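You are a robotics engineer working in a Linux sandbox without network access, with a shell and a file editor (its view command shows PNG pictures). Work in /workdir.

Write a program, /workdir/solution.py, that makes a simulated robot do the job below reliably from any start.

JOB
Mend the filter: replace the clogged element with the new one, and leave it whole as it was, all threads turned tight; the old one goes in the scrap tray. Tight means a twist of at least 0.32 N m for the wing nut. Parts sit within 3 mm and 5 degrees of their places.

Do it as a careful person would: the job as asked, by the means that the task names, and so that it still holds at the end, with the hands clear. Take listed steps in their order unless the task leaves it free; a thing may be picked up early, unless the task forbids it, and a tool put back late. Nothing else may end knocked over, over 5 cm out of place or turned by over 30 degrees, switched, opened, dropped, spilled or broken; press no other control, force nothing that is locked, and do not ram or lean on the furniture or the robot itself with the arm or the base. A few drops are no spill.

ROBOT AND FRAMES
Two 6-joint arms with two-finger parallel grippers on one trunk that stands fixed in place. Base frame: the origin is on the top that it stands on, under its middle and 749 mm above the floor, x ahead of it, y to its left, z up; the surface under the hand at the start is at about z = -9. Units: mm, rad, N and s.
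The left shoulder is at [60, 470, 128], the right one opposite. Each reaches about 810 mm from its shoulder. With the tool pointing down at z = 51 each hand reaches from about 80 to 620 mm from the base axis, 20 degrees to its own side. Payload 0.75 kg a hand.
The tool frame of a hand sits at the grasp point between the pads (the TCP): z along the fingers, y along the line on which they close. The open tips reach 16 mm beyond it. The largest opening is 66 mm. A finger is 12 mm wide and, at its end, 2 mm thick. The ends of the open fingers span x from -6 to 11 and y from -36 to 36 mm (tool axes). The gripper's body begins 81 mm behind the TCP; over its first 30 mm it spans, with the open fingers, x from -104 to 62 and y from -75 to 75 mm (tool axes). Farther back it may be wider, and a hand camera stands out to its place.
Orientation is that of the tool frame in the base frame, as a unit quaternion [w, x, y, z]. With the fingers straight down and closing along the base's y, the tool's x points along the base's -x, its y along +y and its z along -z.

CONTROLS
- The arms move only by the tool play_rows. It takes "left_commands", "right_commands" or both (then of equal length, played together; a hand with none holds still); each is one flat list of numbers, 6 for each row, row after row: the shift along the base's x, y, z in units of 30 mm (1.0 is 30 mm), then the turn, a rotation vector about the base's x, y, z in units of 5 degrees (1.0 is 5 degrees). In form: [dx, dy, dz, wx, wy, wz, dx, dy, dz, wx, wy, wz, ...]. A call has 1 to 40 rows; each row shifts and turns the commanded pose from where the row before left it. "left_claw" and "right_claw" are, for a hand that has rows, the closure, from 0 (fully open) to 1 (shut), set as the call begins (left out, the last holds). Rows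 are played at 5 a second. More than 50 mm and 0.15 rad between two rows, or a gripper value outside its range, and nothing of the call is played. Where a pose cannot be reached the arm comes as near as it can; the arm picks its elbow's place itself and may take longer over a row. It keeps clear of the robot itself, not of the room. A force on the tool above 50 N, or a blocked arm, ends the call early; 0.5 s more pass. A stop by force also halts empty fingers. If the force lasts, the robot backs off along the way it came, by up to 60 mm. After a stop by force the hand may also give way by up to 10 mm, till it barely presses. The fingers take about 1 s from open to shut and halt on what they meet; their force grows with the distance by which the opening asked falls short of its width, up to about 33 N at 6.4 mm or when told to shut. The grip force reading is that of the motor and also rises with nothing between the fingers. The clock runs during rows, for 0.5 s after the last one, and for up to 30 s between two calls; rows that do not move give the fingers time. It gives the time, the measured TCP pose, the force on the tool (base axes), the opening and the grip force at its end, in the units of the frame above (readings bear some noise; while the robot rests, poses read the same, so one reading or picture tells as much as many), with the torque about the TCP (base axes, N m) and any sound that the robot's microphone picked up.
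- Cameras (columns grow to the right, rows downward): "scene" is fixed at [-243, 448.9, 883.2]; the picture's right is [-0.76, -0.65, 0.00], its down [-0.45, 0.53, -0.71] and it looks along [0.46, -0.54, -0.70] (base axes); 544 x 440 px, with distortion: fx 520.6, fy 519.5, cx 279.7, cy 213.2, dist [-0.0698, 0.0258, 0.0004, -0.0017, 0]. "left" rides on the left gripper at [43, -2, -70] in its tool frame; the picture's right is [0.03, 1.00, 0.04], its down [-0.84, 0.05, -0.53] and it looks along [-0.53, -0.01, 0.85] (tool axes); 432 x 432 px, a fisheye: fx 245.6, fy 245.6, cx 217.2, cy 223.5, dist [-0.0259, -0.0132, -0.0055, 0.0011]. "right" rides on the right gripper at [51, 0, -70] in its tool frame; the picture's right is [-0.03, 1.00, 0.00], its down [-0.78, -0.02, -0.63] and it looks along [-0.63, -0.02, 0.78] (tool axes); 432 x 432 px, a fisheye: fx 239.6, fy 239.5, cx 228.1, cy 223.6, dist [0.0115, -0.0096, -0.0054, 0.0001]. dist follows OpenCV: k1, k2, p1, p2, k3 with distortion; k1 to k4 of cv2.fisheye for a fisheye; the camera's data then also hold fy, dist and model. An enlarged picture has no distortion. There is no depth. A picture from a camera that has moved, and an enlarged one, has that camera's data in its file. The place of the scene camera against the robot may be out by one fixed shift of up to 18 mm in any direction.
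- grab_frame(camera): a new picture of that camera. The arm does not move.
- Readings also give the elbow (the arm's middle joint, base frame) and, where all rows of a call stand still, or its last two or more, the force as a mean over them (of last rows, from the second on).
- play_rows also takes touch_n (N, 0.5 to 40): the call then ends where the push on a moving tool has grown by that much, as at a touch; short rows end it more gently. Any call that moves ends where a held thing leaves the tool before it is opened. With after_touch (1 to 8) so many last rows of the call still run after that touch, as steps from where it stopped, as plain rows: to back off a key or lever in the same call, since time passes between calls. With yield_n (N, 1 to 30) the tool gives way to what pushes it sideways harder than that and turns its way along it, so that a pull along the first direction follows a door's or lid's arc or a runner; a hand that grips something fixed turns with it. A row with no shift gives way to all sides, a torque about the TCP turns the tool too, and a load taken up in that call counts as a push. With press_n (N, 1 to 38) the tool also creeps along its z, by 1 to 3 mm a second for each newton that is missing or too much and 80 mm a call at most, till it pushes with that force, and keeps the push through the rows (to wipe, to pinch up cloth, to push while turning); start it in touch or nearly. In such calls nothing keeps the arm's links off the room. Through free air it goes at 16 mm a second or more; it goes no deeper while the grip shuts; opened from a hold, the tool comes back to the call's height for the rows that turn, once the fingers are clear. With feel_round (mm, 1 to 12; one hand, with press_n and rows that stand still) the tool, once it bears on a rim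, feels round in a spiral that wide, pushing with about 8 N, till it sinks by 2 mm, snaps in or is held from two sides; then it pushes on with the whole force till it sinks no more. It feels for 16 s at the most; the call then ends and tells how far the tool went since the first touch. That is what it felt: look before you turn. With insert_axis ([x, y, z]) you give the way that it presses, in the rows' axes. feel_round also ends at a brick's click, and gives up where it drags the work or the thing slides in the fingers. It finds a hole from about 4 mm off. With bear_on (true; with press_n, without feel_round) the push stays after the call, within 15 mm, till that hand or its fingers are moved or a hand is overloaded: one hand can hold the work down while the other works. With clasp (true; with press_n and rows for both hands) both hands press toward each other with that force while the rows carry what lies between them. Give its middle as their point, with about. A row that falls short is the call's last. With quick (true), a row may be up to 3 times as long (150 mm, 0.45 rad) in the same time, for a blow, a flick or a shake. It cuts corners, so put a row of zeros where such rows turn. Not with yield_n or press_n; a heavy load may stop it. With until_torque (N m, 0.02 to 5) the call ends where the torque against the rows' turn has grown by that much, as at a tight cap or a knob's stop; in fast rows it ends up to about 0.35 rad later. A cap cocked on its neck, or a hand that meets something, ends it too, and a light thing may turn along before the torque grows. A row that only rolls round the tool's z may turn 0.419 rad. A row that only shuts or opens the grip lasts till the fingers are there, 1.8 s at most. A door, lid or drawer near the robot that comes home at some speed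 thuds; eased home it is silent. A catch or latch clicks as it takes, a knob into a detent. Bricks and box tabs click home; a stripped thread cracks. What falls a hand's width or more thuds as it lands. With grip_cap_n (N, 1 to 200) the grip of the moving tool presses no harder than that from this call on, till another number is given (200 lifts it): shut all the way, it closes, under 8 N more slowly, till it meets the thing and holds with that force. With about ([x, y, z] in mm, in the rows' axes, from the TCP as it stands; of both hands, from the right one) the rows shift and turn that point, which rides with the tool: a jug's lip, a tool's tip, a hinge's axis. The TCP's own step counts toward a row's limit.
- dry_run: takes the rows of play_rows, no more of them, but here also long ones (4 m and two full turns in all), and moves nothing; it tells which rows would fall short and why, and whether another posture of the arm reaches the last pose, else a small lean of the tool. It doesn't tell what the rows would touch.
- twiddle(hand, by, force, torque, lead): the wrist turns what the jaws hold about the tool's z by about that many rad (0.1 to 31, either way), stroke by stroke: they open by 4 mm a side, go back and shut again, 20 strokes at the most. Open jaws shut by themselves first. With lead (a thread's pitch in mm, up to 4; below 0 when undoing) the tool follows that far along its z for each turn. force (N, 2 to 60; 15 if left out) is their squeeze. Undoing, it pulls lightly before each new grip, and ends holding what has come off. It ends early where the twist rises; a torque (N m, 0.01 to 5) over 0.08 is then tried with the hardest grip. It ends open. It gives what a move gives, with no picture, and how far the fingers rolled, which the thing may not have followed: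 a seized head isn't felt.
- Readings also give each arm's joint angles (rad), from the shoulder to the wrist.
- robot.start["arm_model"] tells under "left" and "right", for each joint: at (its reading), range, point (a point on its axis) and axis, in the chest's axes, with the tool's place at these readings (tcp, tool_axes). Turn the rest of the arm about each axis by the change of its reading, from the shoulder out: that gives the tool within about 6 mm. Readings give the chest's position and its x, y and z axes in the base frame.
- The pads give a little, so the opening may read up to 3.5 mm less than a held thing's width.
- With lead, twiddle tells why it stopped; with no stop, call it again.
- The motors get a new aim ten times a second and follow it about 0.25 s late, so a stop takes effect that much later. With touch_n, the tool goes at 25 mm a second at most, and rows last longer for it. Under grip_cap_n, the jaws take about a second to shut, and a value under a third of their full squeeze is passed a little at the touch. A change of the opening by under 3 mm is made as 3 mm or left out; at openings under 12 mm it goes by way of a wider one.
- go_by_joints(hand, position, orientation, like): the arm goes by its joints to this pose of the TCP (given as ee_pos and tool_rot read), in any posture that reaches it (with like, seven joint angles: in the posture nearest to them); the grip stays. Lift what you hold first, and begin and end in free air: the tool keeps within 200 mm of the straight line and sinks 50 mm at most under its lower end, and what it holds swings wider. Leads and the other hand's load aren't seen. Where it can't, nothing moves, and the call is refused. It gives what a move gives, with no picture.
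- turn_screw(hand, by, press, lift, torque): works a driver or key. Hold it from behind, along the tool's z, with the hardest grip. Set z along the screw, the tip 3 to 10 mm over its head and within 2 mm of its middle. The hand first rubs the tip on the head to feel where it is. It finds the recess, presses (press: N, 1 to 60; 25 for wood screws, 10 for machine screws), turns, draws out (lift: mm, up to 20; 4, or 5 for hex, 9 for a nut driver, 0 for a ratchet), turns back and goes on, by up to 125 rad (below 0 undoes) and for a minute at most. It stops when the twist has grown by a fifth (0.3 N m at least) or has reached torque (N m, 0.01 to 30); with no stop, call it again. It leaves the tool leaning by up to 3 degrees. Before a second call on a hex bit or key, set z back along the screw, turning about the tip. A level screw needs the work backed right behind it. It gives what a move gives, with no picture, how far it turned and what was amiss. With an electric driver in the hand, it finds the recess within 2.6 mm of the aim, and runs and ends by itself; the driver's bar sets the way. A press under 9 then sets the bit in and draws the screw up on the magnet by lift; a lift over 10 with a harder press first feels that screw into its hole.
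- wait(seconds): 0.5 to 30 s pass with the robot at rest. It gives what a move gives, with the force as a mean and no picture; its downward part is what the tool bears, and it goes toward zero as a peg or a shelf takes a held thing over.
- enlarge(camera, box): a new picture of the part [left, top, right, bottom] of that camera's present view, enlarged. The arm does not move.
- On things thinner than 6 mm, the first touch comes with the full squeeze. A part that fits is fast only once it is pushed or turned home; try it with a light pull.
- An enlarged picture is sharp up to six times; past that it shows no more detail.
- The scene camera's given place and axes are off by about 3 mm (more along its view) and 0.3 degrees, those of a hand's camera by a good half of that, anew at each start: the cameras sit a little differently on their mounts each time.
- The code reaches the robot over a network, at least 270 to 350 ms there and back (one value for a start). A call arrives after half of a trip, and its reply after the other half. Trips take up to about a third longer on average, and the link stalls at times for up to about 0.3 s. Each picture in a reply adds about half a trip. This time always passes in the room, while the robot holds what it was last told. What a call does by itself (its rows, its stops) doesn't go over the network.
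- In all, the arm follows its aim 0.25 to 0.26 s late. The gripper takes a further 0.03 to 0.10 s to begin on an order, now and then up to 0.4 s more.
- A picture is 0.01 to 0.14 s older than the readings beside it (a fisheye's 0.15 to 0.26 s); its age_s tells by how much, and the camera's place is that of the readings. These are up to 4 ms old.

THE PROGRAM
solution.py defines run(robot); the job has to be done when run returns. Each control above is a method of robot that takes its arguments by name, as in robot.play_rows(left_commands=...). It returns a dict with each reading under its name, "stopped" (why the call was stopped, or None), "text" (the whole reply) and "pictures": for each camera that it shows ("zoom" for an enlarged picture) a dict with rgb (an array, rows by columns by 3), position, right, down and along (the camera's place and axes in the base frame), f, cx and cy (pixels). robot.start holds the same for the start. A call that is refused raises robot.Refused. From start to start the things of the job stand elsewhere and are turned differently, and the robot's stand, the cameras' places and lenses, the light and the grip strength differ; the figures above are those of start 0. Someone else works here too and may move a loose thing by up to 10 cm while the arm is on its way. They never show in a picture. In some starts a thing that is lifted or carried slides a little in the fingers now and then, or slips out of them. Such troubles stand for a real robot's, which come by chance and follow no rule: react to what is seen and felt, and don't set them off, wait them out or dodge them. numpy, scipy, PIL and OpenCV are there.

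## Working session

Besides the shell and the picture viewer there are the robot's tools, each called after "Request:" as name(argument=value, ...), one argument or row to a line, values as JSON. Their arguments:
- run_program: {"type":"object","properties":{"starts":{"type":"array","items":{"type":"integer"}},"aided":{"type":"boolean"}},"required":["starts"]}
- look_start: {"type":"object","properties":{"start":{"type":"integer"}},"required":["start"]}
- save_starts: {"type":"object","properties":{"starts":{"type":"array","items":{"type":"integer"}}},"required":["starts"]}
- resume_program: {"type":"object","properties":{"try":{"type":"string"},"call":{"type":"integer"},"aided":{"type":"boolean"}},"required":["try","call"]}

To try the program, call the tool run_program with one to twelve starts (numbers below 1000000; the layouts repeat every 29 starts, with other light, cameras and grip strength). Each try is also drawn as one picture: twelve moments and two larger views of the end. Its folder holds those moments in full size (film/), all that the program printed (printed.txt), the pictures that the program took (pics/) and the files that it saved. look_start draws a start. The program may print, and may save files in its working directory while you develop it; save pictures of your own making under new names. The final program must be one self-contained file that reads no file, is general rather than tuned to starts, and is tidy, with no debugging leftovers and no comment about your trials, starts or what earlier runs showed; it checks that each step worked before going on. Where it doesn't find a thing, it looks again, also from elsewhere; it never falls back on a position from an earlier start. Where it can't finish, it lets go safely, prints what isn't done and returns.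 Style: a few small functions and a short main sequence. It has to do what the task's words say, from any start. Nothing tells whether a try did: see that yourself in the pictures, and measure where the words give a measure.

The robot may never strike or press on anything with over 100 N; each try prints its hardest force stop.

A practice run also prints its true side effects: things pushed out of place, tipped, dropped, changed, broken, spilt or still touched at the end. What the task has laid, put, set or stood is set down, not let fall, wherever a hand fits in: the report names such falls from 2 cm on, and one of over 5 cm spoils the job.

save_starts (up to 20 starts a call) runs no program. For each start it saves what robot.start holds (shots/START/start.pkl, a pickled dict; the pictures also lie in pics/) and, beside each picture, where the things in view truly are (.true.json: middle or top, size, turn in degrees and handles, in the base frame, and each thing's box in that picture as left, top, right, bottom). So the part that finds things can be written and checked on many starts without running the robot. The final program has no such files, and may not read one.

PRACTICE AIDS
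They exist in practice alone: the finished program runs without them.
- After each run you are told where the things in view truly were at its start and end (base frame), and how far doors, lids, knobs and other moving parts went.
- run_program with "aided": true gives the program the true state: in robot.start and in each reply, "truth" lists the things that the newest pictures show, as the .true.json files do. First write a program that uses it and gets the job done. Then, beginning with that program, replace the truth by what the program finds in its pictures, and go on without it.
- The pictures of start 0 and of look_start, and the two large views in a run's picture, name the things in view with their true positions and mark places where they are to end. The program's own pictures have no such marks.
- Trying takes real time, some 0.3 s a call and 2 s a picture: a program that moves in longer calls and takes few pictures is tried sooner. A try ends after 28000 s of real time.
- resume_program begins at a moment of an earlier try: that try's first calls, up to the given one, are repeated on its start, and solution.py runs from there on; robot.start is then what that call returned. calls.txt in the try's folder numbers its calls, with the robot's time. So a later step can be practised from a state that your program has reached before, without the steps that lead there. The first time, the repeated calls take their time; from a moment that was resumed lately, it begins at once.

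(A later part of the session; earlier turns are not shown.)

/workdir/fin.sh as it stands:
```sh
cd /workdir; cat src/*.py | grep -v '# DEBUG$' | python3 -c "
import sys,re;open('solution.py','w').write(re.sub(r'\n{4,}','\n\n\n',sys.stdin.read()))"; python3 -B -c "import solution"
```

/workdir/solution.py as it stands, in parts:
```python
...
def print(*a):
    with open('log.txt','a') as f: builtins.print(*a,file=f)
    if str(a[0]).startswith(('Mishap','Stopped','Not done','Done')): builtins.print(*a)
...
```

View /workdir/runs/041_start138/film.png

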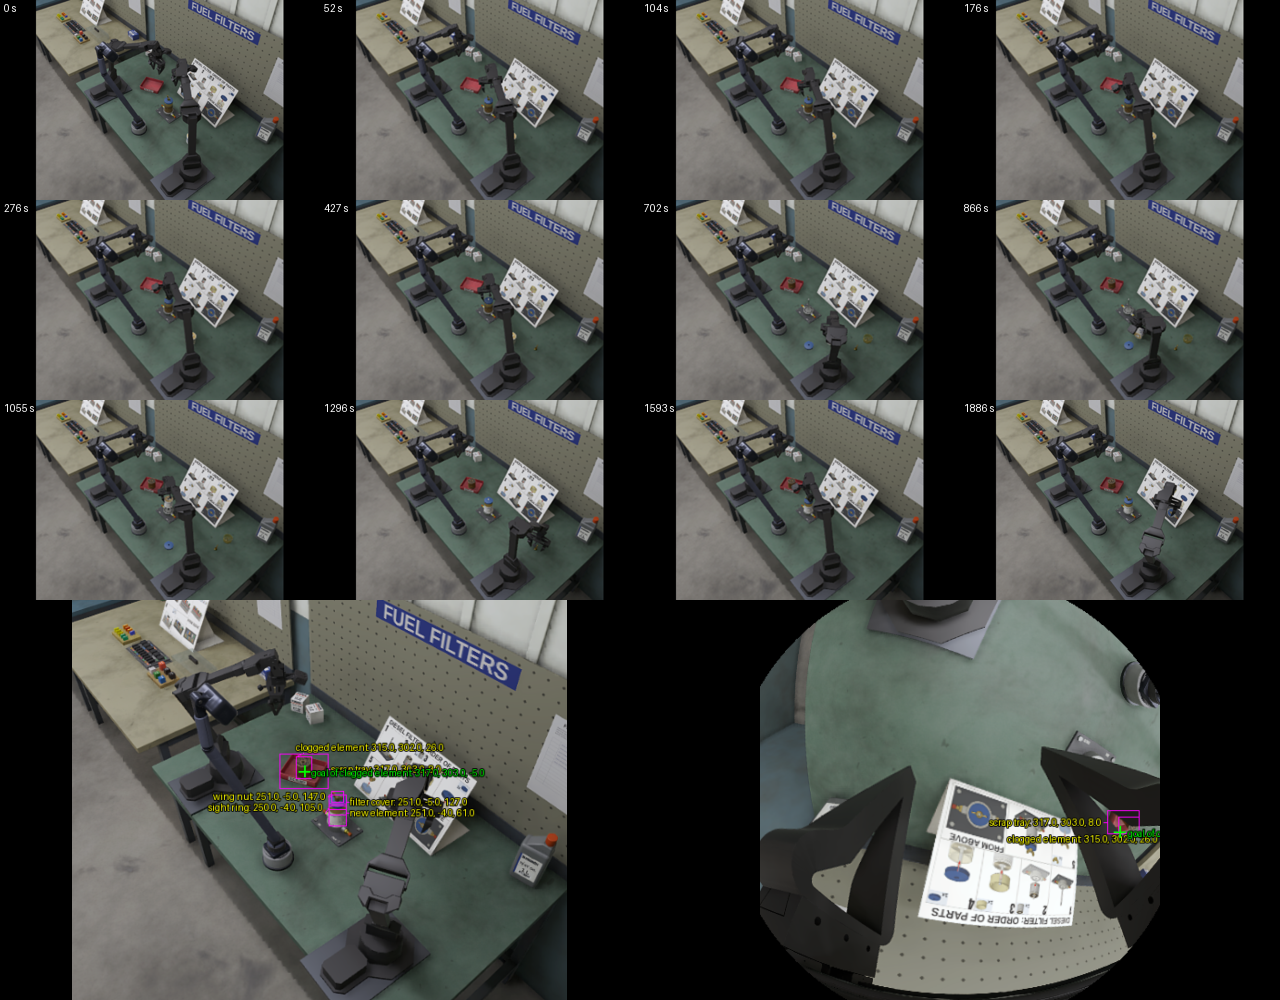

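```bash
cd /workdir; for s in 135 142 144 140; do echo == $s; grep -E '^  (on|tight) ' runs/041_start$s/log.txt | tail -9 | cut -c1-110; done; grep -B12 -A14 'left the tool' runs/041_start138/log.txt | cut -c1-170 | head -60
```

```text
== 135
  on t1388 [ 1.8 -0.9 16.8] q7 1.63 lag 0.030 Fz 8.5 T 0.74 w 17.3
  tight t1407 [246.7 -89.2 138.6] q7 -1.71 lag 0.001 Fz 5.6 T 0.28 w 16.8
  tight t1411 [246.5 -88.6 138.3] q7 -1.59 lag 0.003 Fz 3.6 T 0.29 w 17.0
  tight t1412 [246.4 -88.5 138.3] q7 -1.55 lag 0.004 Fz 3.3 T 0.32 w 17.0
  tight t1414 [246.7 -88.5 138.3] q7 -1.52 lag 0.007 Fz 3.1 T 0.35 w 17.0
  tight t1415 [246.9 -88.6 138.3] q7 -1.49 lag 0.017 Fz 3.2 T 0.74 w 17.3
  tight t1416 [246.9 -88.6 138.3] q7 -1.45 lag 0.022 Fz 2.0 T 0.79 w 17.3
  tight t1417 [247.  -88.5 138.3] q7 -1.41 lag 0.017 Fz 2.2 T 0.89 w 17.3
  on t1417 [-1.1  0.7 17.3] q7 -1.41 lag 0.017 Fz 2.2 T 0.89 w 17.3
== 142
  tight t1609 [178.9  -3.5 151.3] q7 -0.37 lag 0.012 Fz 2.4 T 0.52 w 16.1
  tight t1610 [179.   -3.5 151.3] q7 -0.33 lag 0.009 Fz 3.4 T 0.59 w 16.1
  tight t1612 [179.1  -3.5 151.3] q7 -0.29 lag 0.012 Fz 3.7 T 0.6 w 16.1
  tight t1613 [179.4  -3.5 151.5] q7 -0.26 lag 0.016 Fz 4.3 T 0.7 w 16.1
  tight t1614 [179.5  -3.5 151.5] q7 -0.22 lag 0.016 Fz 8.6 T 0.71 w 16.1
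  tight t1615 [179.6  -3.4 151.5] q7 -0.17 lag 0.014 Fz 7.8 T 0.78 w 16.1
  tight t1617 [179.6  -3.4 151.5] q7 -0.13 lag 0.010 Fz 4.1 T 0.84 w 16.1
  tight t1618 [179.7  -3.4 151.5] q7 -0.10 lag 0.018 Fz 8.4 T 0.88 w 16.1
  on t1618 [ 0.7  1.8 21.3] q7 -0.10 lag 0.018 Fz 8.4 T 0.88 w 16.1
== 144
  tight t1607 [318.6  30.7 136.1] q7 0.80 lag -0.041 Fz 5.9 T 0.56 w 15.3
  tight t1608 [318.6  30.6 136. ] q7 0.76 lag -0.039 Fz 5.2 T 0.61 w 15.3
  tight t1610 [318.6  30.6 136. ] q7 0.73 lag -0.047 Fz 5.1 T 0.63 w 15.3
  tight t1611 [318.4  30.5 136.2] q7 0.69 lag -0.050 Fz 2.5 T 0.72 w 15.6
  tight t1612 [318.4  30.4 136.3] q7 0.65 lag -0.047 Fz 2.3 T 0.78 w 15.6
  tight t1613 [318.3  30.4 136.2] q7 0.61 lag -0.054 Fz 2.8 T 0.8 w 15.6
  tight t1615 [318.3  30.3 136.2] q7 0.57 lag -0.051 Fz 3.4 T 0.84 w 15.6
  tight t1616 [318.2  30.2 136.3] q7 0.54 lag -0.055 Fz 3.6 T 0.89 w 15.6
  on t1616 [ 1.5 -1.2 20.7] q7 0.54 lag -0.055 Fz 3.6 T 0.89 w 15.6
== 140
  tight t1516 [262.7  17.8 158. ] q7 1.06 lag -0.007 Fz 7.1 T 0.44 w 17.2
  tight t1518 [262.8  17.7 158. ] q7 1.03 lag -0.011 Fz 6.2 T 0.52 w 17.2
  tight t1519 [262.9  17.6 158. ] q7 0.99 lag -0.009 Fz 6.3 T 0.57 w 17.3
  tight t1520 [262.9  17.6 158. ] q7 0.96 lag -0.017 Fz 8.4 T 0.61 w 17.3
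  tight t1522 [262.9  17.5 158. ] q7 0.91 lag -0.014 Fz 0.1 T 0.68 w 17.3
  tight t1523 [263.1  17.5 157.7] q7 0.87 lag -0.014 Fz 5.1 T 0.72 w 17.5
  tight t1524 [263.2  17.4 157.7] q7 0.84 lag -0.017 Fz 0.3 T 0.77 w 17.5
  tight t1525 [263.2  17.3 157.7] q7 0.80 lag -0.025 Fz 7.3 T 0.9 w 17.5
  on t1525 [ 1.2 -0.6 20.3] q7 0.80 lag -0.025 Fz 7.3 T 0.9 w 17.5
    see25 old element 0.84 d [ 0.6 -0.4 -0. ] seat [ 0.9 -0.6 -0.3] tilt [ 0. -0.] hand [16.7  0.9 85.4]
    lower 22.5/3/1 17.2/4/1 10.6/1/1 6.9/2/1 4.3/1/1 1.3/3/1 0.4/2/1
  shut t627 [-0.3  0.4  0.4] q7 0.02 lag -0.005 Fz 1.5 T 0.04 w 60.5
    see26 old element 0.89 d [ 0.  -0.1  0.2] seat [ 63.1 308.1  33.4] tilt [ 0.5 -0.2] hand [ 8.7 -0.1 52.1]
    lower 12.3/4/0 7.9/3/0 5.1/4/0 2.6/3/0 -0.3/3/0 -0.6/9/0 -0.7/12/1
    see27 old element 0.98 d [-0.1 -0.7  0.1] seat [ 64.8 306.  -35.2] tilt [0.3 0.1] hand [15.4 -0.3 92. ]
tray [323. 303.] [132. 164.]
plan new element right lean 0.08 cost 0.08 [ 228.8 -289.2   -5. ] [258.6  -4.3  32.6]
    see28 new element 0.95 d [ 2.5  0.7 -0.2] seat [ -27.4 -284.2  -37.9] tilt [-0.1 -0.1] hand [  9.   -2.7 121.8]
    see29 new element 0.96 d [ 0.1 -0.1 -0.3] seat [ -27.2 -284.3  -38.2] tilt [-0.1  0.1] hand [ 8.8 -0.  84.4]
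    lower 24.3/3/0 17.9/3/0 12.4/3/0 8.2/4/0 4.5/2/0 1.8/4/0 -0.5/3/0
  shut t708 [-0.2 -0.6 -0.7] q7 -0.08 lag -0.007 Fz 5.7 T -0.02 w 59.6
TEXT 712.0 right stopped in row 11 (right hand): the held thing left the tool; the commanded pose is now the measured one
Mishap: stopped in row 11 (right hand): the held thing left the tool; the commanded pose is now the measured one
    see30 new element 0.21 d [ 0.4  1.  -4.2] seat [ 0.4  1.  -4.2] tilt [0.4 0.4] hand [ -0.4  -0.2 185. ]
    see31 new element~90 0.96 d [ 6.5  5.3 -2.2] seat [  32.9 -375.4  -40.6] tilt [ 1.1 -0.4] hand [-21.9 -45.  336.7]
    ways ['0.24', '0.96']
    see32 new element~90 0.94 d [ 0.7 -1.2  0.7] seat [  33.6 -376.6  -39.9] tilt [ 0.4 -0.5] hand [-90.3 -90.4 338.2]
    ways ['0.19', '0.94']
plan new element right lean 0.00 cost 1.30 [ 291.5 -379.7   -8. ] [ 291.5 -379.7   -8. ]
room 82.81882231973768
    see33 new element~90 0.92 d [ 2.1 -0.   2.2] seat [  35.  -375.4  -38.4] tilt [-0.2  0.1] hand [  3.6  -1.2 110.5]
    see34 new element~90 0.85 d [0.3 0.  0. ] seat [  35.3 -375.4  -38.3] tilt [-0.   0.1] hand [ 3.  -0.1 86.5]
    lower 22.9/4/0 17.1/3/0 11.4/2/0 7.4/3/0 4.4/4/0 1.3/4/0 -0.4/4/0
  shut t835 [ 0.4  0.1 -0.6] q7 -1.89 lag -0.001 Fz 5.6 T -0.12 w 60.7
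    see35 new element~90 0.88 d [ 0.4  0.2 -1.5] seat [ -57.2 -205.9   29.7] tilt [0.1 0.1] hand [ 3.8 -0.1 43.6]
    lower 13.4/3/0 9.0/3/0 5.7/2/0 3.3/4/0 1.0/3/0 -1.1/6/0 -1.2/15/0
    see36 new element~90 0.93 d [-1.5  4.  -0.2] seat [ -59.5 -201.3  -39.9] tilt [-0.1  0.3] hand [ 2.7 -2.9 95. ]
```

```bash
cd /workdir; sh fin.sh; wc -l solution.py; awk 'length>120' solution.py; grep -n 'print(\|DEBUG\|open(\|dbg\|LOW\b\|show(\|log_' solution.py; python3 -m pyflakes solution.py 2>&1 | head; python3 - <<'E'
import ast,builtins,re
s=open('/workdir/solution.py').read();t=ast.parse(s)
defs=set();uses=set();attrs=set()
for n in ast.walk(t):
    if isinstance(n,ast.Name): (uses if isinstance(n.ctx,ast.Load) else defs).add(n.id)
    elif isinstance(n,(ast.FunctionDef,ast.ClassDef)): defs.add(n.name)
    elif isinstance(n,ast.arg): defs.add(n.arg)
    elif isinstance(n,ast.alias): defs.add(n.asname or n.name)
    elif isinstance(n,ast.ExceptHandler) and n.name: defs.add(n.name)
    elif isinstance(n,ast.Attribute) and isinstance(n.ctx,ast.Load): attrs.add(n.attr)
print('undefined',uses-defs-set(dir(builtins)));print('unused',defs-uses-attrs)
print(sorted([(n.end_lineno-n.lineno+1,n.name) for n in ast.walk(t) if isinstance(n,ast.FunctionDef)])[-5:])
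E
grep -n '#' solution.py | grep -v -- '-----'; cp solution.py /tmp/final_candidate3.py
```

```text
1298 solution.py
1269:            print(f"Mishap: {trouble}")
1297:        print(f"Stopped: {trouble}")
1298:    print("Not done: " + "; ".join(step[0] for step in to_do) if to_do else "Done")
python3.13: No module named pyflakes
undefined set()
unused {'run', '_', '__init__'}
[(17, 'tighten'), (18, '__init__'), (18, 'play'), (20, 'free_spot'), (22, 'fit')]
208:# An outline maps the place of the eye to edge points, their tangents (the thing lies on their left)
209:# and tints: the mix of red, green and blue in which the thing exceeds what lies beside it.
389:LINK_WEIGHTS = 7.8, 7.4, 6.9  # N: upper arm, forearm and hand
390:SAG = np.array([0, 3.6, 0, 2.2, 0, 0, 0]) / 1000  # how far each joint gives under 1 N m
391:FRICTION = np.array([5.2, 9, 0, 6.5, 0.7, 1, 4.5]) / 1000  # how far each joint trails its aim
713:# The ways in which each part can rest, by its tilt in degrees: its outline, radius and height, the height
714:# at which the fingertips hold it, its width between them, and whether it is round from above.
829:            marks.append(share - 0.25 * part.rocks)  # seen aslant, an upright nut has a toppled one's silhouette
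871:        room -= past_tray * 0.85 * np.maximum(room - 72, 0)  # good parts are better not carried over the scrap
988:    part.held[1, 3] = 0  # the fingers centre it
1079:TIGHT = 0.85  # N m as the motors read it: the 0.32 asked for, plus a margin for the friction of the joints
1162:# A destination gives the pose to which a part still has to go, or None once it is there.
```

Request:
run_program(
  starts=[145,146,147,148,149,150,151,152,153,154,155,156],
)

```text
start 145: the program ran to its end; ended at 1319 s after 691 calls; force stops 0; side effects: none; picture: runs/042_start145/film.png
truly, at the start (base frame, mm): new element middle [213.0, -194.0, 21.0], turned -160.0 degrees; sight ring middle [311.0, -165.0, 104.0], turned -86.0 degrees; filter cover middle [311.0, -165.0, 125.0], turned -86.0 degrees; wing nut middle [311.0, -165.0, 148.0], turned 155.0 degrees; clogged element middle [311.0, -165.0, 59.0], turned -86.0 degrees; scrap tray top [182.0, 94.0, -5.0], turned -56.0 degrees; diesel filter box middle [606.0, 526.0, 26.0], turned -118.0 degrees; diesel filter box middle [623.0, 417.0, 26.0], turned -98.0 degrees; leaflet middle [513.0, 5.0, 125.0], turned -84.0 degrees
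truly, at the end (base frame, mm): new element middle [311.0, -164.0, 59.0], turned -149.0 degrees; sight ring middle [310.0, -164.0, 104.0], turned -86.0 degrees; filter cover middle [310.0, -165.0, 125.0], turned -86.0 degrees; wing nut middle [311.0, -165.0, 145.0], turned 153.0 degrees; clogged element middle [185.0, 101.0, 25.0], turned -59.0 degrees; scrap tray top [182.0, 94.0, -5.0], turned -56.0 degrees; scrap tray middle [182.0, 94.0, 8.0], turned -56.0 degrees
Done

start 146: the program ran to its end; ended at 1489 s after 786 calls; force stops 0; side effects: none; picture: runs/042_start146/film.png
truly, at the start (base frame, mm): new element middle [421.0, -239.0, 27.0], turned -70.0 degrees; sight ring middle [333.0, -55.0, 107.0], turned -87.0 degrees; filter cover middle [333.0, -55.0, 128.0], turned -87.0 degrees; wing nut middle [333.0, -55.0, 150.0], turned 118.0 degrees; clogged element middle [333.0, -55.0, 64.0], turned -87.0 degrees; scrap tray top [200.0, 102.0, 1.0], turned -61.0 degrees; scrap tray middle [200.0, 102.0, 14.0], turned -61.0 degrees; leaflet middle [613.0, 57.0, 136.0], turned -73.0 degrees
truly, at the end (base frame, mm): new element middle [334.0, -54.0, 64.0], turned -46.0 degrees; sight ring middle [332.0, -55.0, 107.0], turned 37.0 degrees; filter cover middle [333.0, -55.0, 128.0], turned -87.0 degrees; wing nut middle [333.0, -55.0, 147.0], turned -83.0 degrees; clogged element middle [196.0, 108.0, 31.0], turned -68.0 degrees; scrap tray middle [200.0, 102.0, 14.0], turned -61.0 degrees
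Mishap: the sight ring is not where it was expected
Done

start 147: the program ran to its end; ended at 1744 s after 912 calls; force stops 0; side effects: none; picture: runs/042_start147/film.png
truly, at the start (base frame, mm): new element middle [353.0, -245.0, 26.0], turned -103.0 degrees; sight ring middle [302.0, -66.0, 107.0], turned -89.0 degrees; filter cover middle [302.0, -66.0, 128.0], turned -89.0 degrees; wing nut middle [302.0, -66.0, 150.0], turned -176.0 degrees; clogged element middle [302.0, -66.0, 63.0], turned -89.0 degrees; scrap tray top [356.0, 195.0, -1.0], turned -75.0 degrees; scrap tray middle [356.0, 195.0, 12.0], turned -75.0 degrees; leaflet middle [610.0, -15.0, 123.0], turned -94.0 degrees
truly, at the end (base frame, mm): new element middle [303.0, -66.0, 63.0], turned -81.0 degrees; sight ring middle [303.0, -65.0, 107.0], turned -78.0 degrees; filter cover middle [303.0, -65.0, 128.0], turned -88.0 degrees; wing nut middle [302.0, -66.0, 148.0], turned 95.0 degrees; clogged element middle [361.0, 198.0, 29.0], turned -65.0 degrees; scrap tray middle [356.0, 195.0, 12.0], turned -75.0 degrees
Mishap: stopped in row 7 (right hand): the held thing left the tool; the commanded pose is now the measured one
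Mishap: stopped in row 8 (left hand): the held thing left the tool; the commanded pose is now the measured one
Done

start 148: the program ran to its end; ended at 1428 s after 748 calls; force stops 0; side effects: none; picture: runs/042_start148/film.png
truly, at the start (base frame, mm): new element middle [210.0, -313.0, 23.0], turned 144.0 degrees; sight ring middle [210.0, -156.0, 103.0], turned -92.0 degrees; filter cover middle [210.0, -156.0, 123.0], turned -92.0 degrees; wing nut middle [210.0, -156.0, 144.0], turned -154.0 degrees; clogged element middle [210.0, -156.0, 60.0], turned -92.0 degrees; scrap tray top [80.0, 187.0, -2.0], turned -110.0 degrees; leaflet middle [463.0, -226.0, 126.0], turned -91.0 degrees; diesel filter box middle [556.0, 482.0, 30.0], turned -108.0 degrees; diesel filter box middle [575.0, 381.0, 30.0], turned -149.0 degrees
truly, at the end (base frame, mm): new element middle [211.0, -157.0, 60.0], turned 162.0 degrees; sight ring middle [211.0, -156.0, 103.0], turned -92.0 degrees; filter cover middle [211.0, -155.0, 123.0], turned -91.0 degrees; wing nut middle [210.0, -156.0, 143.0], turned 177.0 degrees; clogged element middle [76.0, 181.0, 27.0], turned -76.0 degrees; scrap tray top [80.0, 185.0, -2.0], turned -110.0 degrees; leaflet middle [463.0, -226.0, 126.0], turned -91.0 degrees; scrap tray middle [80.0, 185.0, 11.0], turned -110.0 degrees; diesel filter box middle [575.0, 381.0, 30.0], turned -149.0 degrees; diesel filter box middle [556.0, 482.0, 30.0], turned -108.0 degrees
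Done

start 149: the program ran to its end; ended at 1392 s after 720 calls; force stops 0; side effects: none; picture: runs/042_start149/film.png
truly, at the start (base frame, mm): new element middle [189.0, -196.0, 27.0], turned 116.0 degrees; sight ring middle [274.0, -62.0, 108.0], turned -94.0 degrees; filter cover middle [274.0, -62.0, 129.0], turned -94.0 degrees; wing nut middle [274.0, -62.0, 152.0], turned 161.0 degrees; clogged element middle [274.0, -62.0, 64.0], turned -94.0 degrees; scrap tray top [261.0, 171.0, 1.0], turned -64.0 degrees; leaflet middle [529.0, -57.0, 133.0], turned -88.0 degrees; scrap tray middle [261.0, 171.0, 15.0], turned -64.0 degrees
truly, at the end (base frame, mm): new element middle [274.0, -61.0, 64.0], turned 113.0 degrees; sight ring middle [274.0, -61.0, 108.0], turned -111.0 degrees; filter cover middle [274.0, -61.0, 129.0], turned -99.0 degrees; wing nut middle [274.0, -62.0, 150.0], turned 116.0 degrees; clogged element middle [259.0, 169.0, 31.0], turned -83.0 degrees; scrap tray middle [261.0, 171.0, 15.0], turned -64.0 degrees
Done

start 150: the program ran to its end; ended at 1510 s after 771 calls; force stops 0; side effects: none; picture: runs/042_start150/film.png
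truly, at the start (base frame, mm): new element middle [191.0, -138.0, 26.0], turned -136.0 degrees; sight ring middle [262.0, 0.0, 104.0], turned -95.0 degrees; filter cover middle [262.0, 0.0, 124.0], turned -95.0 degrees; wing nut middle [262.0, 0.0, 144.0], turned 165.0 degrees; clogged element middle [262.0, 0.0, 62.0], turned -95.0 degrees; scrap tray top [190.0, 220.0, 1.0], turned -114.0 degrees; scrap tray middle [190.0, 220.0, 14.0], turned -114.0 degrees; leaflet middle [506.0, 7.0, 122.0], turned -81.0 degrees
truly, at the end (base frame, mm): new element middle [262.0, 1.0, 62.0], turned -138.0 degrees; sight ring middle [263.0, -1.0, 104.0], turned -91.0 degrees; filter cover middle [262.0, 0.0, 124.0], turned -94.0 degrees; wing nut middle [262.0, 0.0, 143.0], turned 133.0 degrees; clogged element middle [193.0, 223.0, 30.0], turned -93.0 degrees; scrap tray top [190.0, 220.0, 1.0], turned -114.0 degrees; scrap tray middle [190.0, 220.0, 14.0], turned -114.0 degrees; test oil bottle middle [580.0, -547.0, 109.0], turned -119.0 degrees
Done

start 151: the program ran to its end; ended at 1383 s after 734 calls; force stops 0; side effects: none; picture: runs/042_start151/film.png
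truly, at the start (base frame, mm): new element middle [40.0, -254.0, 19.0], turned -120.0 degrees; sight ring middle [214.0, -70.0, 95.0], turned -93.0 degrees; filter cover middle [214.0, -70.0, 114.0], turned -93.0 degrees; wing nut middle [214.0, -70.0, 135.0], turned 59.0 degrees; clogged element middle [214.0, -70.0, 54.0], turned -93.0 degrees; scrap tray top [145.0, 239.0, -6.0], turned -95.0 degrees; leaflet middle [488.0, -79.0, 127.0], turned -95.0 degrees; scrap tray middle [145.0, 239.0, 7.0], turned -95.0 degrees; diesel filter box middle [606.0, 450.0, 23.0], turned -106.0 degrees
truly, at the end (base frame, mm): new element middle [213.0, -69.0, 54.0], turned -163.0 degrees; sight ring middle [213.0, -70.0, 95.0], turned -118.0 degrees; filter cover middle [213.0, -69.0, 114.0], turned -123.0 degrees; wing nut middle [214.0, -70.0, 133.0], turned -120.0 degrees; clogged element middle [140.0, 234.0, 23.0], turned -91.0 degrees; scrap tray top [145.0, 239.0, -6.0], turned -95.0 degrees; scrap tray middle [145.0, 239.0, 7.0], turned -95.0 degrees; leaflet middle [488.0, -79.0, 127.0], turned -95.0 degrees
Done

start 152: the program ran to its end; ended at 1567 s after 807 calls; force stops 0; side effects: none; picture: runs/042_start152/film.png
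truly, at the start (base frame, mm): new element middle [152.0, -165.0, 25.0], turned -155.0 degrees; sight ring middle [126.0, -19.0, 103.0], turned -92.0 degrees; filter cover middle [126.0, -19.0, 123.0], turned -92.0 degrees; wing nut middle [126.0, -19.0, 144.0], turned 69.0 degrees; clogged element middle [126.0, -19.0, 61.0], turned -92.0 degrees; scrap tray top [6.0, 170.0, 0.0], turned -121.0 degrees; leaflet middle [414.0, -88.0, 125.0], turned -91.0 degrees; scrap tray middle [6.0, 170.0, 14.0], turned -121.0 degrees
truly, at the end (base frame, mm): new element middle [125.0, -20.0, 61.0], turned -158.0 degrees; sight ring middle [125.0, -19.0, 103.0], turned -91.0 degrees; filter cover middle [125.0, -20.0, 123.0], turned -91.0 degrees; wing nut middle [126.0, -19.0, 142.0], turned -79.0 degrees; clogged element middle [7.0, 177.0, 29.0], turned -98.0 degrees; scrap tray top [6.0, 170.0, 0.0], turned -121.0 degrees; leaflet middle [414.0, -88.0, 125.0], turned -91.0 degrees; diesel filter box middle [489.0, 483.0, 31.0], turned -84.0 degrees; scrap tray middle [6.0, 170.0, 14.0], turned -121.0 degrees; test oil bottle middle [503.0, -633.0, 101.0], turned -73.0 degrees
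Done

start 153: the program ran to its end; ended at 1455 s after 767 calls; force stops 0; side effects: none; picture: runs/042_start153/film.png
truly, at the start (base frame, mm): new element middle [79.0, -125.0, 24.0], turned -12.0 degrees; sight ring middle [264.0, -121.0, 100.0], turned -85.0 degrees; filter cover middle [264.0, -121.0, 120.0], turned -85.0 degrees; wing nut middle [264.0, -121.0, 140.0], turned 101.0 degrees; clogged element middle [264.0, -121.0, 59.0], turned -85.0 degrees; scrap tray top [183.0, 126.0, 0.0], turned -87.0 degrees; diesel filter box middle [534.0, 558.0, 28.0], turned -44.0 degrees; leaflet middle [525.0, -47.0, 120.0], turned -97.0 degrees; diesel filter box middle [600.0, 466.0, 28.0], turned -80.0 degrees
truly, at the end (base frame, mm): new element middle [265.0, -120.0, 59.0], turned -5.0 degrees; sight ring middle [264.0, -121.0, 100.0], turned -85.0 degrees; filter cover middle [264.0, -121.0, 120.0], turned -89.0 degrees; wing nut middle [264.0, -121.0, 138.0], turned -171.0 degrees; clogged element middle [184.0, 131.0, 28.0], turned -67.0 degrees; scrap tray top [183.0, 126.0, 0.0], turned -87.0 degrees; scrap tray middle [183.0, 126.0, 14.0], turned -87.0 degrees
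Done

start 154: the program ran to its end; ended at 1436 s after 786 calls; force stops 0; side effects: none; picture: runs/042_start154/film.png
truly, at the start (base frame, mm): new element middle [122.0, -169.0, 25.0], turned 65.0 degrees; sight ring middle [295.0, -73.0, 109.0], turned -88.0 degrees; filter cover middle [295.0, -73.0, 131.0], turned -88.0 degrees; wing nut middle [295.0, -73.0, 154.0], turned 26.0 degrees; clogged element middle [295.0, -73.0, 64.0], turned -88.0 degrees; scrap tray top [178.0, 194.0, -3.0], turned -75.0 degrees; leaflet middle [603.0, -100.0, 136.0], turned -88.0 degrees; diesel filter box middle [620.0, 469.0, 29.0], turned -130.0 degrees; diesel filter box middle [606.0, 582.0, 29.0], turned -95.0 degrees; scrap tray middle [178.0, 194.0, 10.0], turned -75.0 degrees
truly, at the end (base frame, mm): new element middle [295.0, -73.0, 64.0], turned 53.0 degrees; sight ring middle [295.0, -73.0, 109.0], turned -88.0 degrees; filter cover middle [296.0, -72.0, 131.0], turned -89.0 degrees; wing nut middle [295.0, -73.0, 152.0], turned 96.0 degrees; clogged element middle [176.0, 196.0, 29.0], turned -88.0 degrees; scrap tray middle [178.0, 194.0, 10.0], turned -75.0 degrees
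Mishap: the new element is not where it was expected
Done

start 155: the program ran to its end; ended at 1441 s after 751 calls; force stops 0; side effects: none; picture: runs/042_start155/film.png
truly, at the start (base frame, mm): new element middle [137.0, -177.0, 22.0], turned 133.0 degrees; sight ring middle [257.0, -151.0, 97.0], turned -94.0 degrees; filter cover middle [257.0, -151.0, 116.0], turned -94.0 degrees; wing nut middle [257.0, -151.0, 134.0], turned -94.0 degrees; clogged element middle [257.0, -151.0, 57.0], turned -94.0 degrees; scrap tray top [296.0, 211.0, -2.0], turned -150.0 degrees; leaflet middle [457.0, -180.0, 119.0], turned -88.0 degrees; diesel filter box middle [634.0, 360.0, 28.0], turned -98.0 degrees; diesel filter box middle [671.0, 492.0, 28.0], turned -76.0 degrees; scrap tray middle [296.0, 211.0, 11.0], turned -150.0 degrees
truly, at the end (base frame, mm): new element middle [258.0, -150.0, 57.0], turned 116.0 degrees; sight ring middle [258.0, -151.0, 97.0], turned -95.0 degrees; filter cover middle [257.0, -150.0, 116.0], turned -94.0 degrees; wing nut middle [257.0, -151.0, 134.0], turned -137.0 degrees; clogged element middle [296.0, 213.0, 26.0], turned -48.0 degrees; scrap tray middle [296.0, 211.0, 11.0], turned -150.0 degrees; leaflet middle [457.0, -180.0, 119.0], turned -88.0 degrees
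Done

start 156: the program ran to its end; ended at 1143 s after 559 calls; force stops 0; side effects: none; picture: runs/042_start156/film.png
truly, at the start (base frame, mm): new element middle [54.0, -214.0, 24.0], turned 68.0 degrees; sight ring middle [207.0, -120.0, 97.0], turned -86.0 degrees; filter cover middle [207.0, -120.0, 116.0], turned -86.0 degrees; wing nut middle [207.0, -120.0, 134.0], turned -86.0 degrees; clogged element middle [207.0, -120.0, 58.0], turned -86.0 degrees; scrap tray top [255.0, 147.0, 1.0], turned -86.0 degrees; diesel filter box middle [507.0, 571.0, 31.0], turned -85.0 degrees; diesel filter box middle [563.0, 449.0, 31.0], turned -96.0 degrees; leaflet middle [485.0, -139.0, 122.0], turned -104.0 degrees; test oil bottle middle [600.0, -623.0, 109.0], turned -42.0 degrees
truly, at the end (base frame, mm): new element middle [207.0, -119.0, 58.0], turned 34.0 degrees; sight ring middle [206.0, -119.0, 97.0], turned -86.0 degrees; filter cover middle [206.0, -120.0, 116.0], turned -85.0 degrees; wing nut middle [229.0, -422.0, 9.0], turned -155.0 degrees; clogged element middle [255.0, 151.0, 28.0], turned -71.0 degrees; scrap tray top [255.0, 147.0, 1.0], turned -86.0 degrees; scrap tray middle [255.0, 147.0, 15.0], turned -86.0 degrees; leaflet middle [485.0, -139.0, 122.0], turned -104.0 degrees; diesel filter box middle [563.0, 449.0, 31.0], turned -96.0 degrees; diesel filter box middle [507.0, 571.0, 31.0], turned -85.0 degrees
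Mishap: the wing nut is not where it was expected
Mishap: the right hand does not get at the wing nut
Mishap: the right hand does not get at the wing nut
Mishap: the right hand does not get at the wing nut
Mishap: the right hand does not get at the wing nut
Mishap: the right hand does not get at the wing nut
Mishap: the right hand does not get at the wing nut
Stopped: the wing nut could not be handled
Not done: screw the wing nut on tight
```

```bash
cd /workdir; cat tools/mc.py; cat tools/dry.py; cat tools/spot3.py; cat tools/common.py | head -60
```

```text
src=open('/workdir/tools/dry.py').read().split("if __name__")[0];exec(src)
rs=np.random.RandomState(int(sys.argv[1]));L=[]
for s in range(29):
    T=truth(s);g=lambda n:np.array(T[n].get('centre',T[n].get('top'))[:2]);L.append([g('filter cover'),g('scrap tray'),g('new element')])
L=np.array(L)
if sys.argv[1]=='0':
    for k in(1,2): builtins.print((L[:,k]-L[:,0]).min(0),(L[:,k]-L[:,0]).max(0),L[:,k].min(0),L[:,k].max(0))
b,g,z=setup(0);arms=b.arms;n=0
while n<110:
    f=L[rs.randint(29),0]+rs.uniform(-25,25,2);t,e=(f+(L[i,k]-L[i,0])+rs.uniform(-20,20,2) for k in(1,2) for i in[rs.randint(29)])
    if rs.rand()<.4: e=e+unit(rs.randn(2))*rs.uniform(50,100)
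    if norm(f)<120 or norm(t)<160 or norm(e)<100 or min(t[0],e[0])<-20 or norm(e-f)<85 or np.abs(np.abs(t)-(60,470)).max()<190 or np.abs(np.abs(e)-(50,470)).max()<115 or t[1]>380: continue
    n+=1;b=Bench(arms,pose([*f,z]),rs.uniform(.93,1.09));b.new.frame=pose([*e,z])
    for a in arms: a.part=None;a.joints=np.array(a.robot.start[a.side+'_joint angles']);rest(a)
    LOG.clear();out=[]
    try: a,m=hover_over_nut(b);c=min(clearance(grip_pose(a,b.nut,b.nut.seat,m+y),MAST) for y in np.linspace(-1.9,1.9,15));c<0 and out.append('nutmast %.0f'%c)
    except Trouble as tr: out.append(str(tr))
    for p in b.parts[:3]: p.frame=pose((900,0,0))
    for p,goal in((b.old,pose([*t,z+4])),(b.new,b.new.seat)):
        try:
            a,l=plan(b,p,goal);pick(b,a,p,l);place(b,a,p,goal,l);Q=np.vstack([l[0] for l in LOG]);m=min(clearance(t,TRUNK) for l in LOG for t in l[2]);er=max(l[1] for l in LOG);r=report(p.name[:3]+a.side[0],z)
            if Q[:,5].min()<.25 or m<0 or er>3 or l>.75: out.append(r)
        except Trouble as tr: out.append(str(tr));a.part=None
    if out: builtins.print(f.round(),t.round(),e.round(),*out)
"""ideal-arm dry run of the motions: dry.py job|tip layouts..."""
exec(open('/workdir/tools/common.py').read())
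import builtins
print=lambda *a:None
show=log_see=lambda *a:None
LOW=[];LOG=[]
class R:
    def grab_frame(s,**k): pass
Arm.hold_still=lambda s:None
def move(s,target,pace=26.,free=True):
    c=s.course(target,max(pace,20))[0];s.joints=c[-1];LOG.append((c,norm((s.tool-target)[:3,3]),[s.true_pose(q) for q in c]))
Arm.move=move
Arm.lower=lambda s,t,b=0:s.move(t) or 0
Arm.claw=lambda s,*c:None
see=lambda *a:None
holds=lambda *a:True
check_hold=lambda a,p:a.tool@p.held
def truth(s):
    th={}
    for c in ['scene','right','left']:
        for t in json.load(open(f'/workdir/shots/{s}/pics/000_{c}.true.json'))['things']: th[t['name']]=t
    return th
CORN=np.array([c for b in HAND_BOXES[[0,2]] for c in itertools.product(*b.T)])
def report(tag,z0):
    Q=np.vstack([l[0] for l in LOG]);T=[t for l in LOG for t in l[2]]
    out='%s j6 %.2f..%.2f j5 %.2f j7 %.2f j4 %.2f err %.0f lean %.2f low %.0f mast %.0f'%(tag,Q[:,5].min(),Q[:,5].max(),abs(Q[:,4]).max(),abs(Q[:,6]).max(),Q[:,3].max(),max(l[1] for l in LOG),max(np.arccos(min(1,-t[2,2])) for t in T),min(apply(t,CORN)[:,2].min() for t in T)-z0,min(clearance(t,MAST) for t in T));LOG.clear();return out
def setup(s):
    rb=R();rb.start=pickle.load(open(f'/workdir/shots/{s}/start.pkl','rb'));T=truth(s);z=T['new element']['foot_top_z'][0]
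    g=lambda n,h=0:pose([*T[n].get('centre',T[n].get('top'))[:2],z+h])
    b=Bench([Arm(rb,c) for c in('left','right')],g('filter cover'),T['filter cover']['size'][0]/58);b.new.frame=g("new element");b.tray=g("scrap tray")
    for a in b.arms: rest(a)
    LOG.clear();return b,g,z
if __name__=='__main__':
  for s in map(int,sys.argv[2:]):
    b,g,z=setup(s);out=[]
    if sys.argv[1]=='job':
        for p in b.parts[:3]: p.frame=pose((900,0,0))
        for p,goal in((b.old,g('scrap tray',4)),(b.new,b.new.seat)):
            try: a,l=plan(b,p,goal);pick(b,a,p,l);place(b,a,p,goal,l);out.append(report(a.side[0],z))
            except Trouble as t: out.append(str(t))
        builtins.print(s,*out,sep=' | ')
    else:
        for r in(240,305,370):
          for yaw in(0,3):
            a=b.arms[0];p=b.nut;p.lies(102 if yaw else 50);p.frame=pose(a.shoulder*[1,.6,0]+[250,0,z],rot(Z*yaw))
            free_spot=lambda *x,**k:pose(a.shoulder*[1,1,0]+[r,0,z])
            try: tip_up(b,p);travel(b,a,a.hand(a.home));builtins.print(s,r,yaw,report(a.side,z))
            except Trouble as t: builtins.print(s,r,t);a.part=None
from common import *
import common,builtins
for f in sorted(glob.glob('/workdir/runs/0[23]*/views.pkl')):
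    run=f.split('/')[-2];V=loadviews(run)
    class A: pass
    a=A();a.side='right' if V[0]['base'][1,3]<0 else 'left';a.shoulder=np.array([60,-470. if a.side=='right' else 470,128])
    if a.side=='right' and len(sys.argv)<2: continue
    W=[d for d in V if d['side']==a.side]
    d0=W[0];b=Bench([],d0['base'],d0['scale'])
    b.tray=next((t for d in V if (t:=tray_in(b,viewof(d))) is not None),None)
    if b.tray is None: builtins.print(run,'no tray');continue
    out=[];common.print=lambda t,*r:t=='room' and out.append(int(r[0]))
    for p in b.parts: p.frame=d0['frames'][p.name]
    U={}
    for d in W: U.setdefault(round(heading(d['camera'][:,0])*2),d)
    common.overviews=lambda b,a:map(viewof,U.values())
    for p in b.parts[:3]:
        try: s=free_spot(b,a,p);out.append(s[:2,3].astype(int));p.frame=s
        except Trouble: out.append('none')
    builtins.print(run,a.side[0],len(U),b.base[:2,3].round(),b.tray[:2,3].round(),*out)
import sys,pickle,glob,os,json
for f in sorted(glob.glob('/workdir/src/*.py')): exec(compile(open(f).read(),f,'exec'))
np.set_printoptions(precision=2,suppress=True,linewidth=190)
def draw(view,k=2,label=''):
    im=cv2.resize(np.array(view.lens['rgb']),None,fx=k,fy=k,interpolation=cv2.INTER_CUBIC)
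    if hasattr(view,'dbg'):
        px,n,o,c,s=view.dbg
        for p,nn,oo,cc,ss in zip(px,n,o,c,s):
            q=(p+nn*ss+.5)*k-.5
            if np.abs(q).max()<5000: cv2.circle(im,tuple(np.round(q).astype(int)),1,(0,255,0) if cc>.3 and abs(oo-ss)<1.2 else (255,0,0),-1)
    cv2.putText(im,label,(4,14),0,.5,(255,255,0),1)
    return im
def montage(ims,cols,out='/workdir/v/m.png'):
    h=max(i.shape[0] for i in ims);w=max(i.shape[1] for i in ims)
    W=np.zeros((h*((len(ims)+cols-1)//cols),w*cols,3),np.uint8)
    for k,i in enumerate(ims): W[h*(k//cols):h*(k//cols)+i.shape[0],w*(k%cols):w*(k%cols)+i.shape[1]]=i
    cv2.imwrite(out,W[...,::-1])
def loadpic(f):
    p=json.load(open(f[:-4]+'.json'));p['rgb']=cv2.imread(f)[...,::-1].copy();return p
def joint(views,outl,G,keys,F,widths,shared=False,gsig=3,psig=[50,50,50,1,1,1],group=None,anchor=None):
    """outl(i,eye,g) ; optimise dims G[keys] and poses F"""
    n=len(F);K=len(keys)
    for width in widths:
        H=np.zeros((K+6*n,)*2);b=np.zeros(K+6*n);E=[]
        for i,v in enumerate(views):
            j=0 if shared else group[i] if group else i;fr=F[j];eye=apply(inv(fr),v.camera[:3,3])
            P,T,C=outl(i,eye,G);px=v.project(apply(fr,P));nr=unit(v.project(apply(fr,P+.1*T))-px)[:,::-1]*[-1,1]
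            J=[((v.project(apply(fr,outl(i,eye,{**G,k:G[k]+1e-4})[0]))-px)*nr).sum(1) for k in keys]+[((v.project(apply(fr@step_pose(s),P))-px)*nr).sum(1) for s in np.eye(6)*1e-4]
            J=np.transpose(J)/1e-4;o,c=edge_offsets(v,px,nr,C,max(width,1.5));w=c/(1+(o/(.7*width))**2)**2
            ix=np.r_[:K,K+6*j:K+6*j+6];H[np.ix_(ix,ix)]+=J.T*w@J;b[ix]+=J.T@(w*o);E+=list(np.abs(o[c>.5]));v.dbg=px,nr,o,c,0*o
        if anchor: b[K:]-=np.concatenate([step_of(inv(a)@f)/np.square(psig) for a,f in zip(anchor,F)])
        s=np.linalg.solve(H+np.diag(1/np.square(np.r_[[gsig]*K,np.tile(psig,n)])),b)
        for k,x in zip(keys,s):G[k]+=x
        for j in range(n):F[j]=F[j]@step_pose(s[K+6*j:K+6*j+6])
    print('median px',np.median(E).round(3),{k:round(float(v),2) for k,v in G.items()})

def readpose(r,side):
    w,x,y,z=r[side+'_tool_rot']
    return pose(r[side+'_ee_pos'],Rotation.from_quat([x,y,z,w]).as_matrix())
def loadseen(run):
    out=[]
    with open(glob.glob(f'/workdir/runs/{run}/seen.pkl')[0],'rb') as f:
        while 1:
            try: d=pickle.load(f)
            except EOFError: return out
            d['lens']['rgb']=cv2.imdecode(d['lens']['rgb'],1);out.append(d)
def viewof(d):
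    v=View(d['lens'],d['gains']);v.camera=d['camera'];return v
def loadmoves(run):
    out=[]
    with open(glob.glob(f'/workdir/runs/{run}/moves.pkl')[0],'rb') as f:
        while 1:
            try: out.append(pickle.load(f))
            except EOFError: return out
def partof(d,way=None):
    b=Bench([],d.get('base',pose()),d['scale']);p=[p for p in b.parts if p.name==d['name']][0]
    w=d.get('way',0) if way is None else way;p.lies(w if w not in(1,2) else 102 if p is b.nut else 90*w);return p
def loadviews(run):
    out=[]
    with open(f'/workdir/runs/{run}/views.pkl','rb') as f:
```

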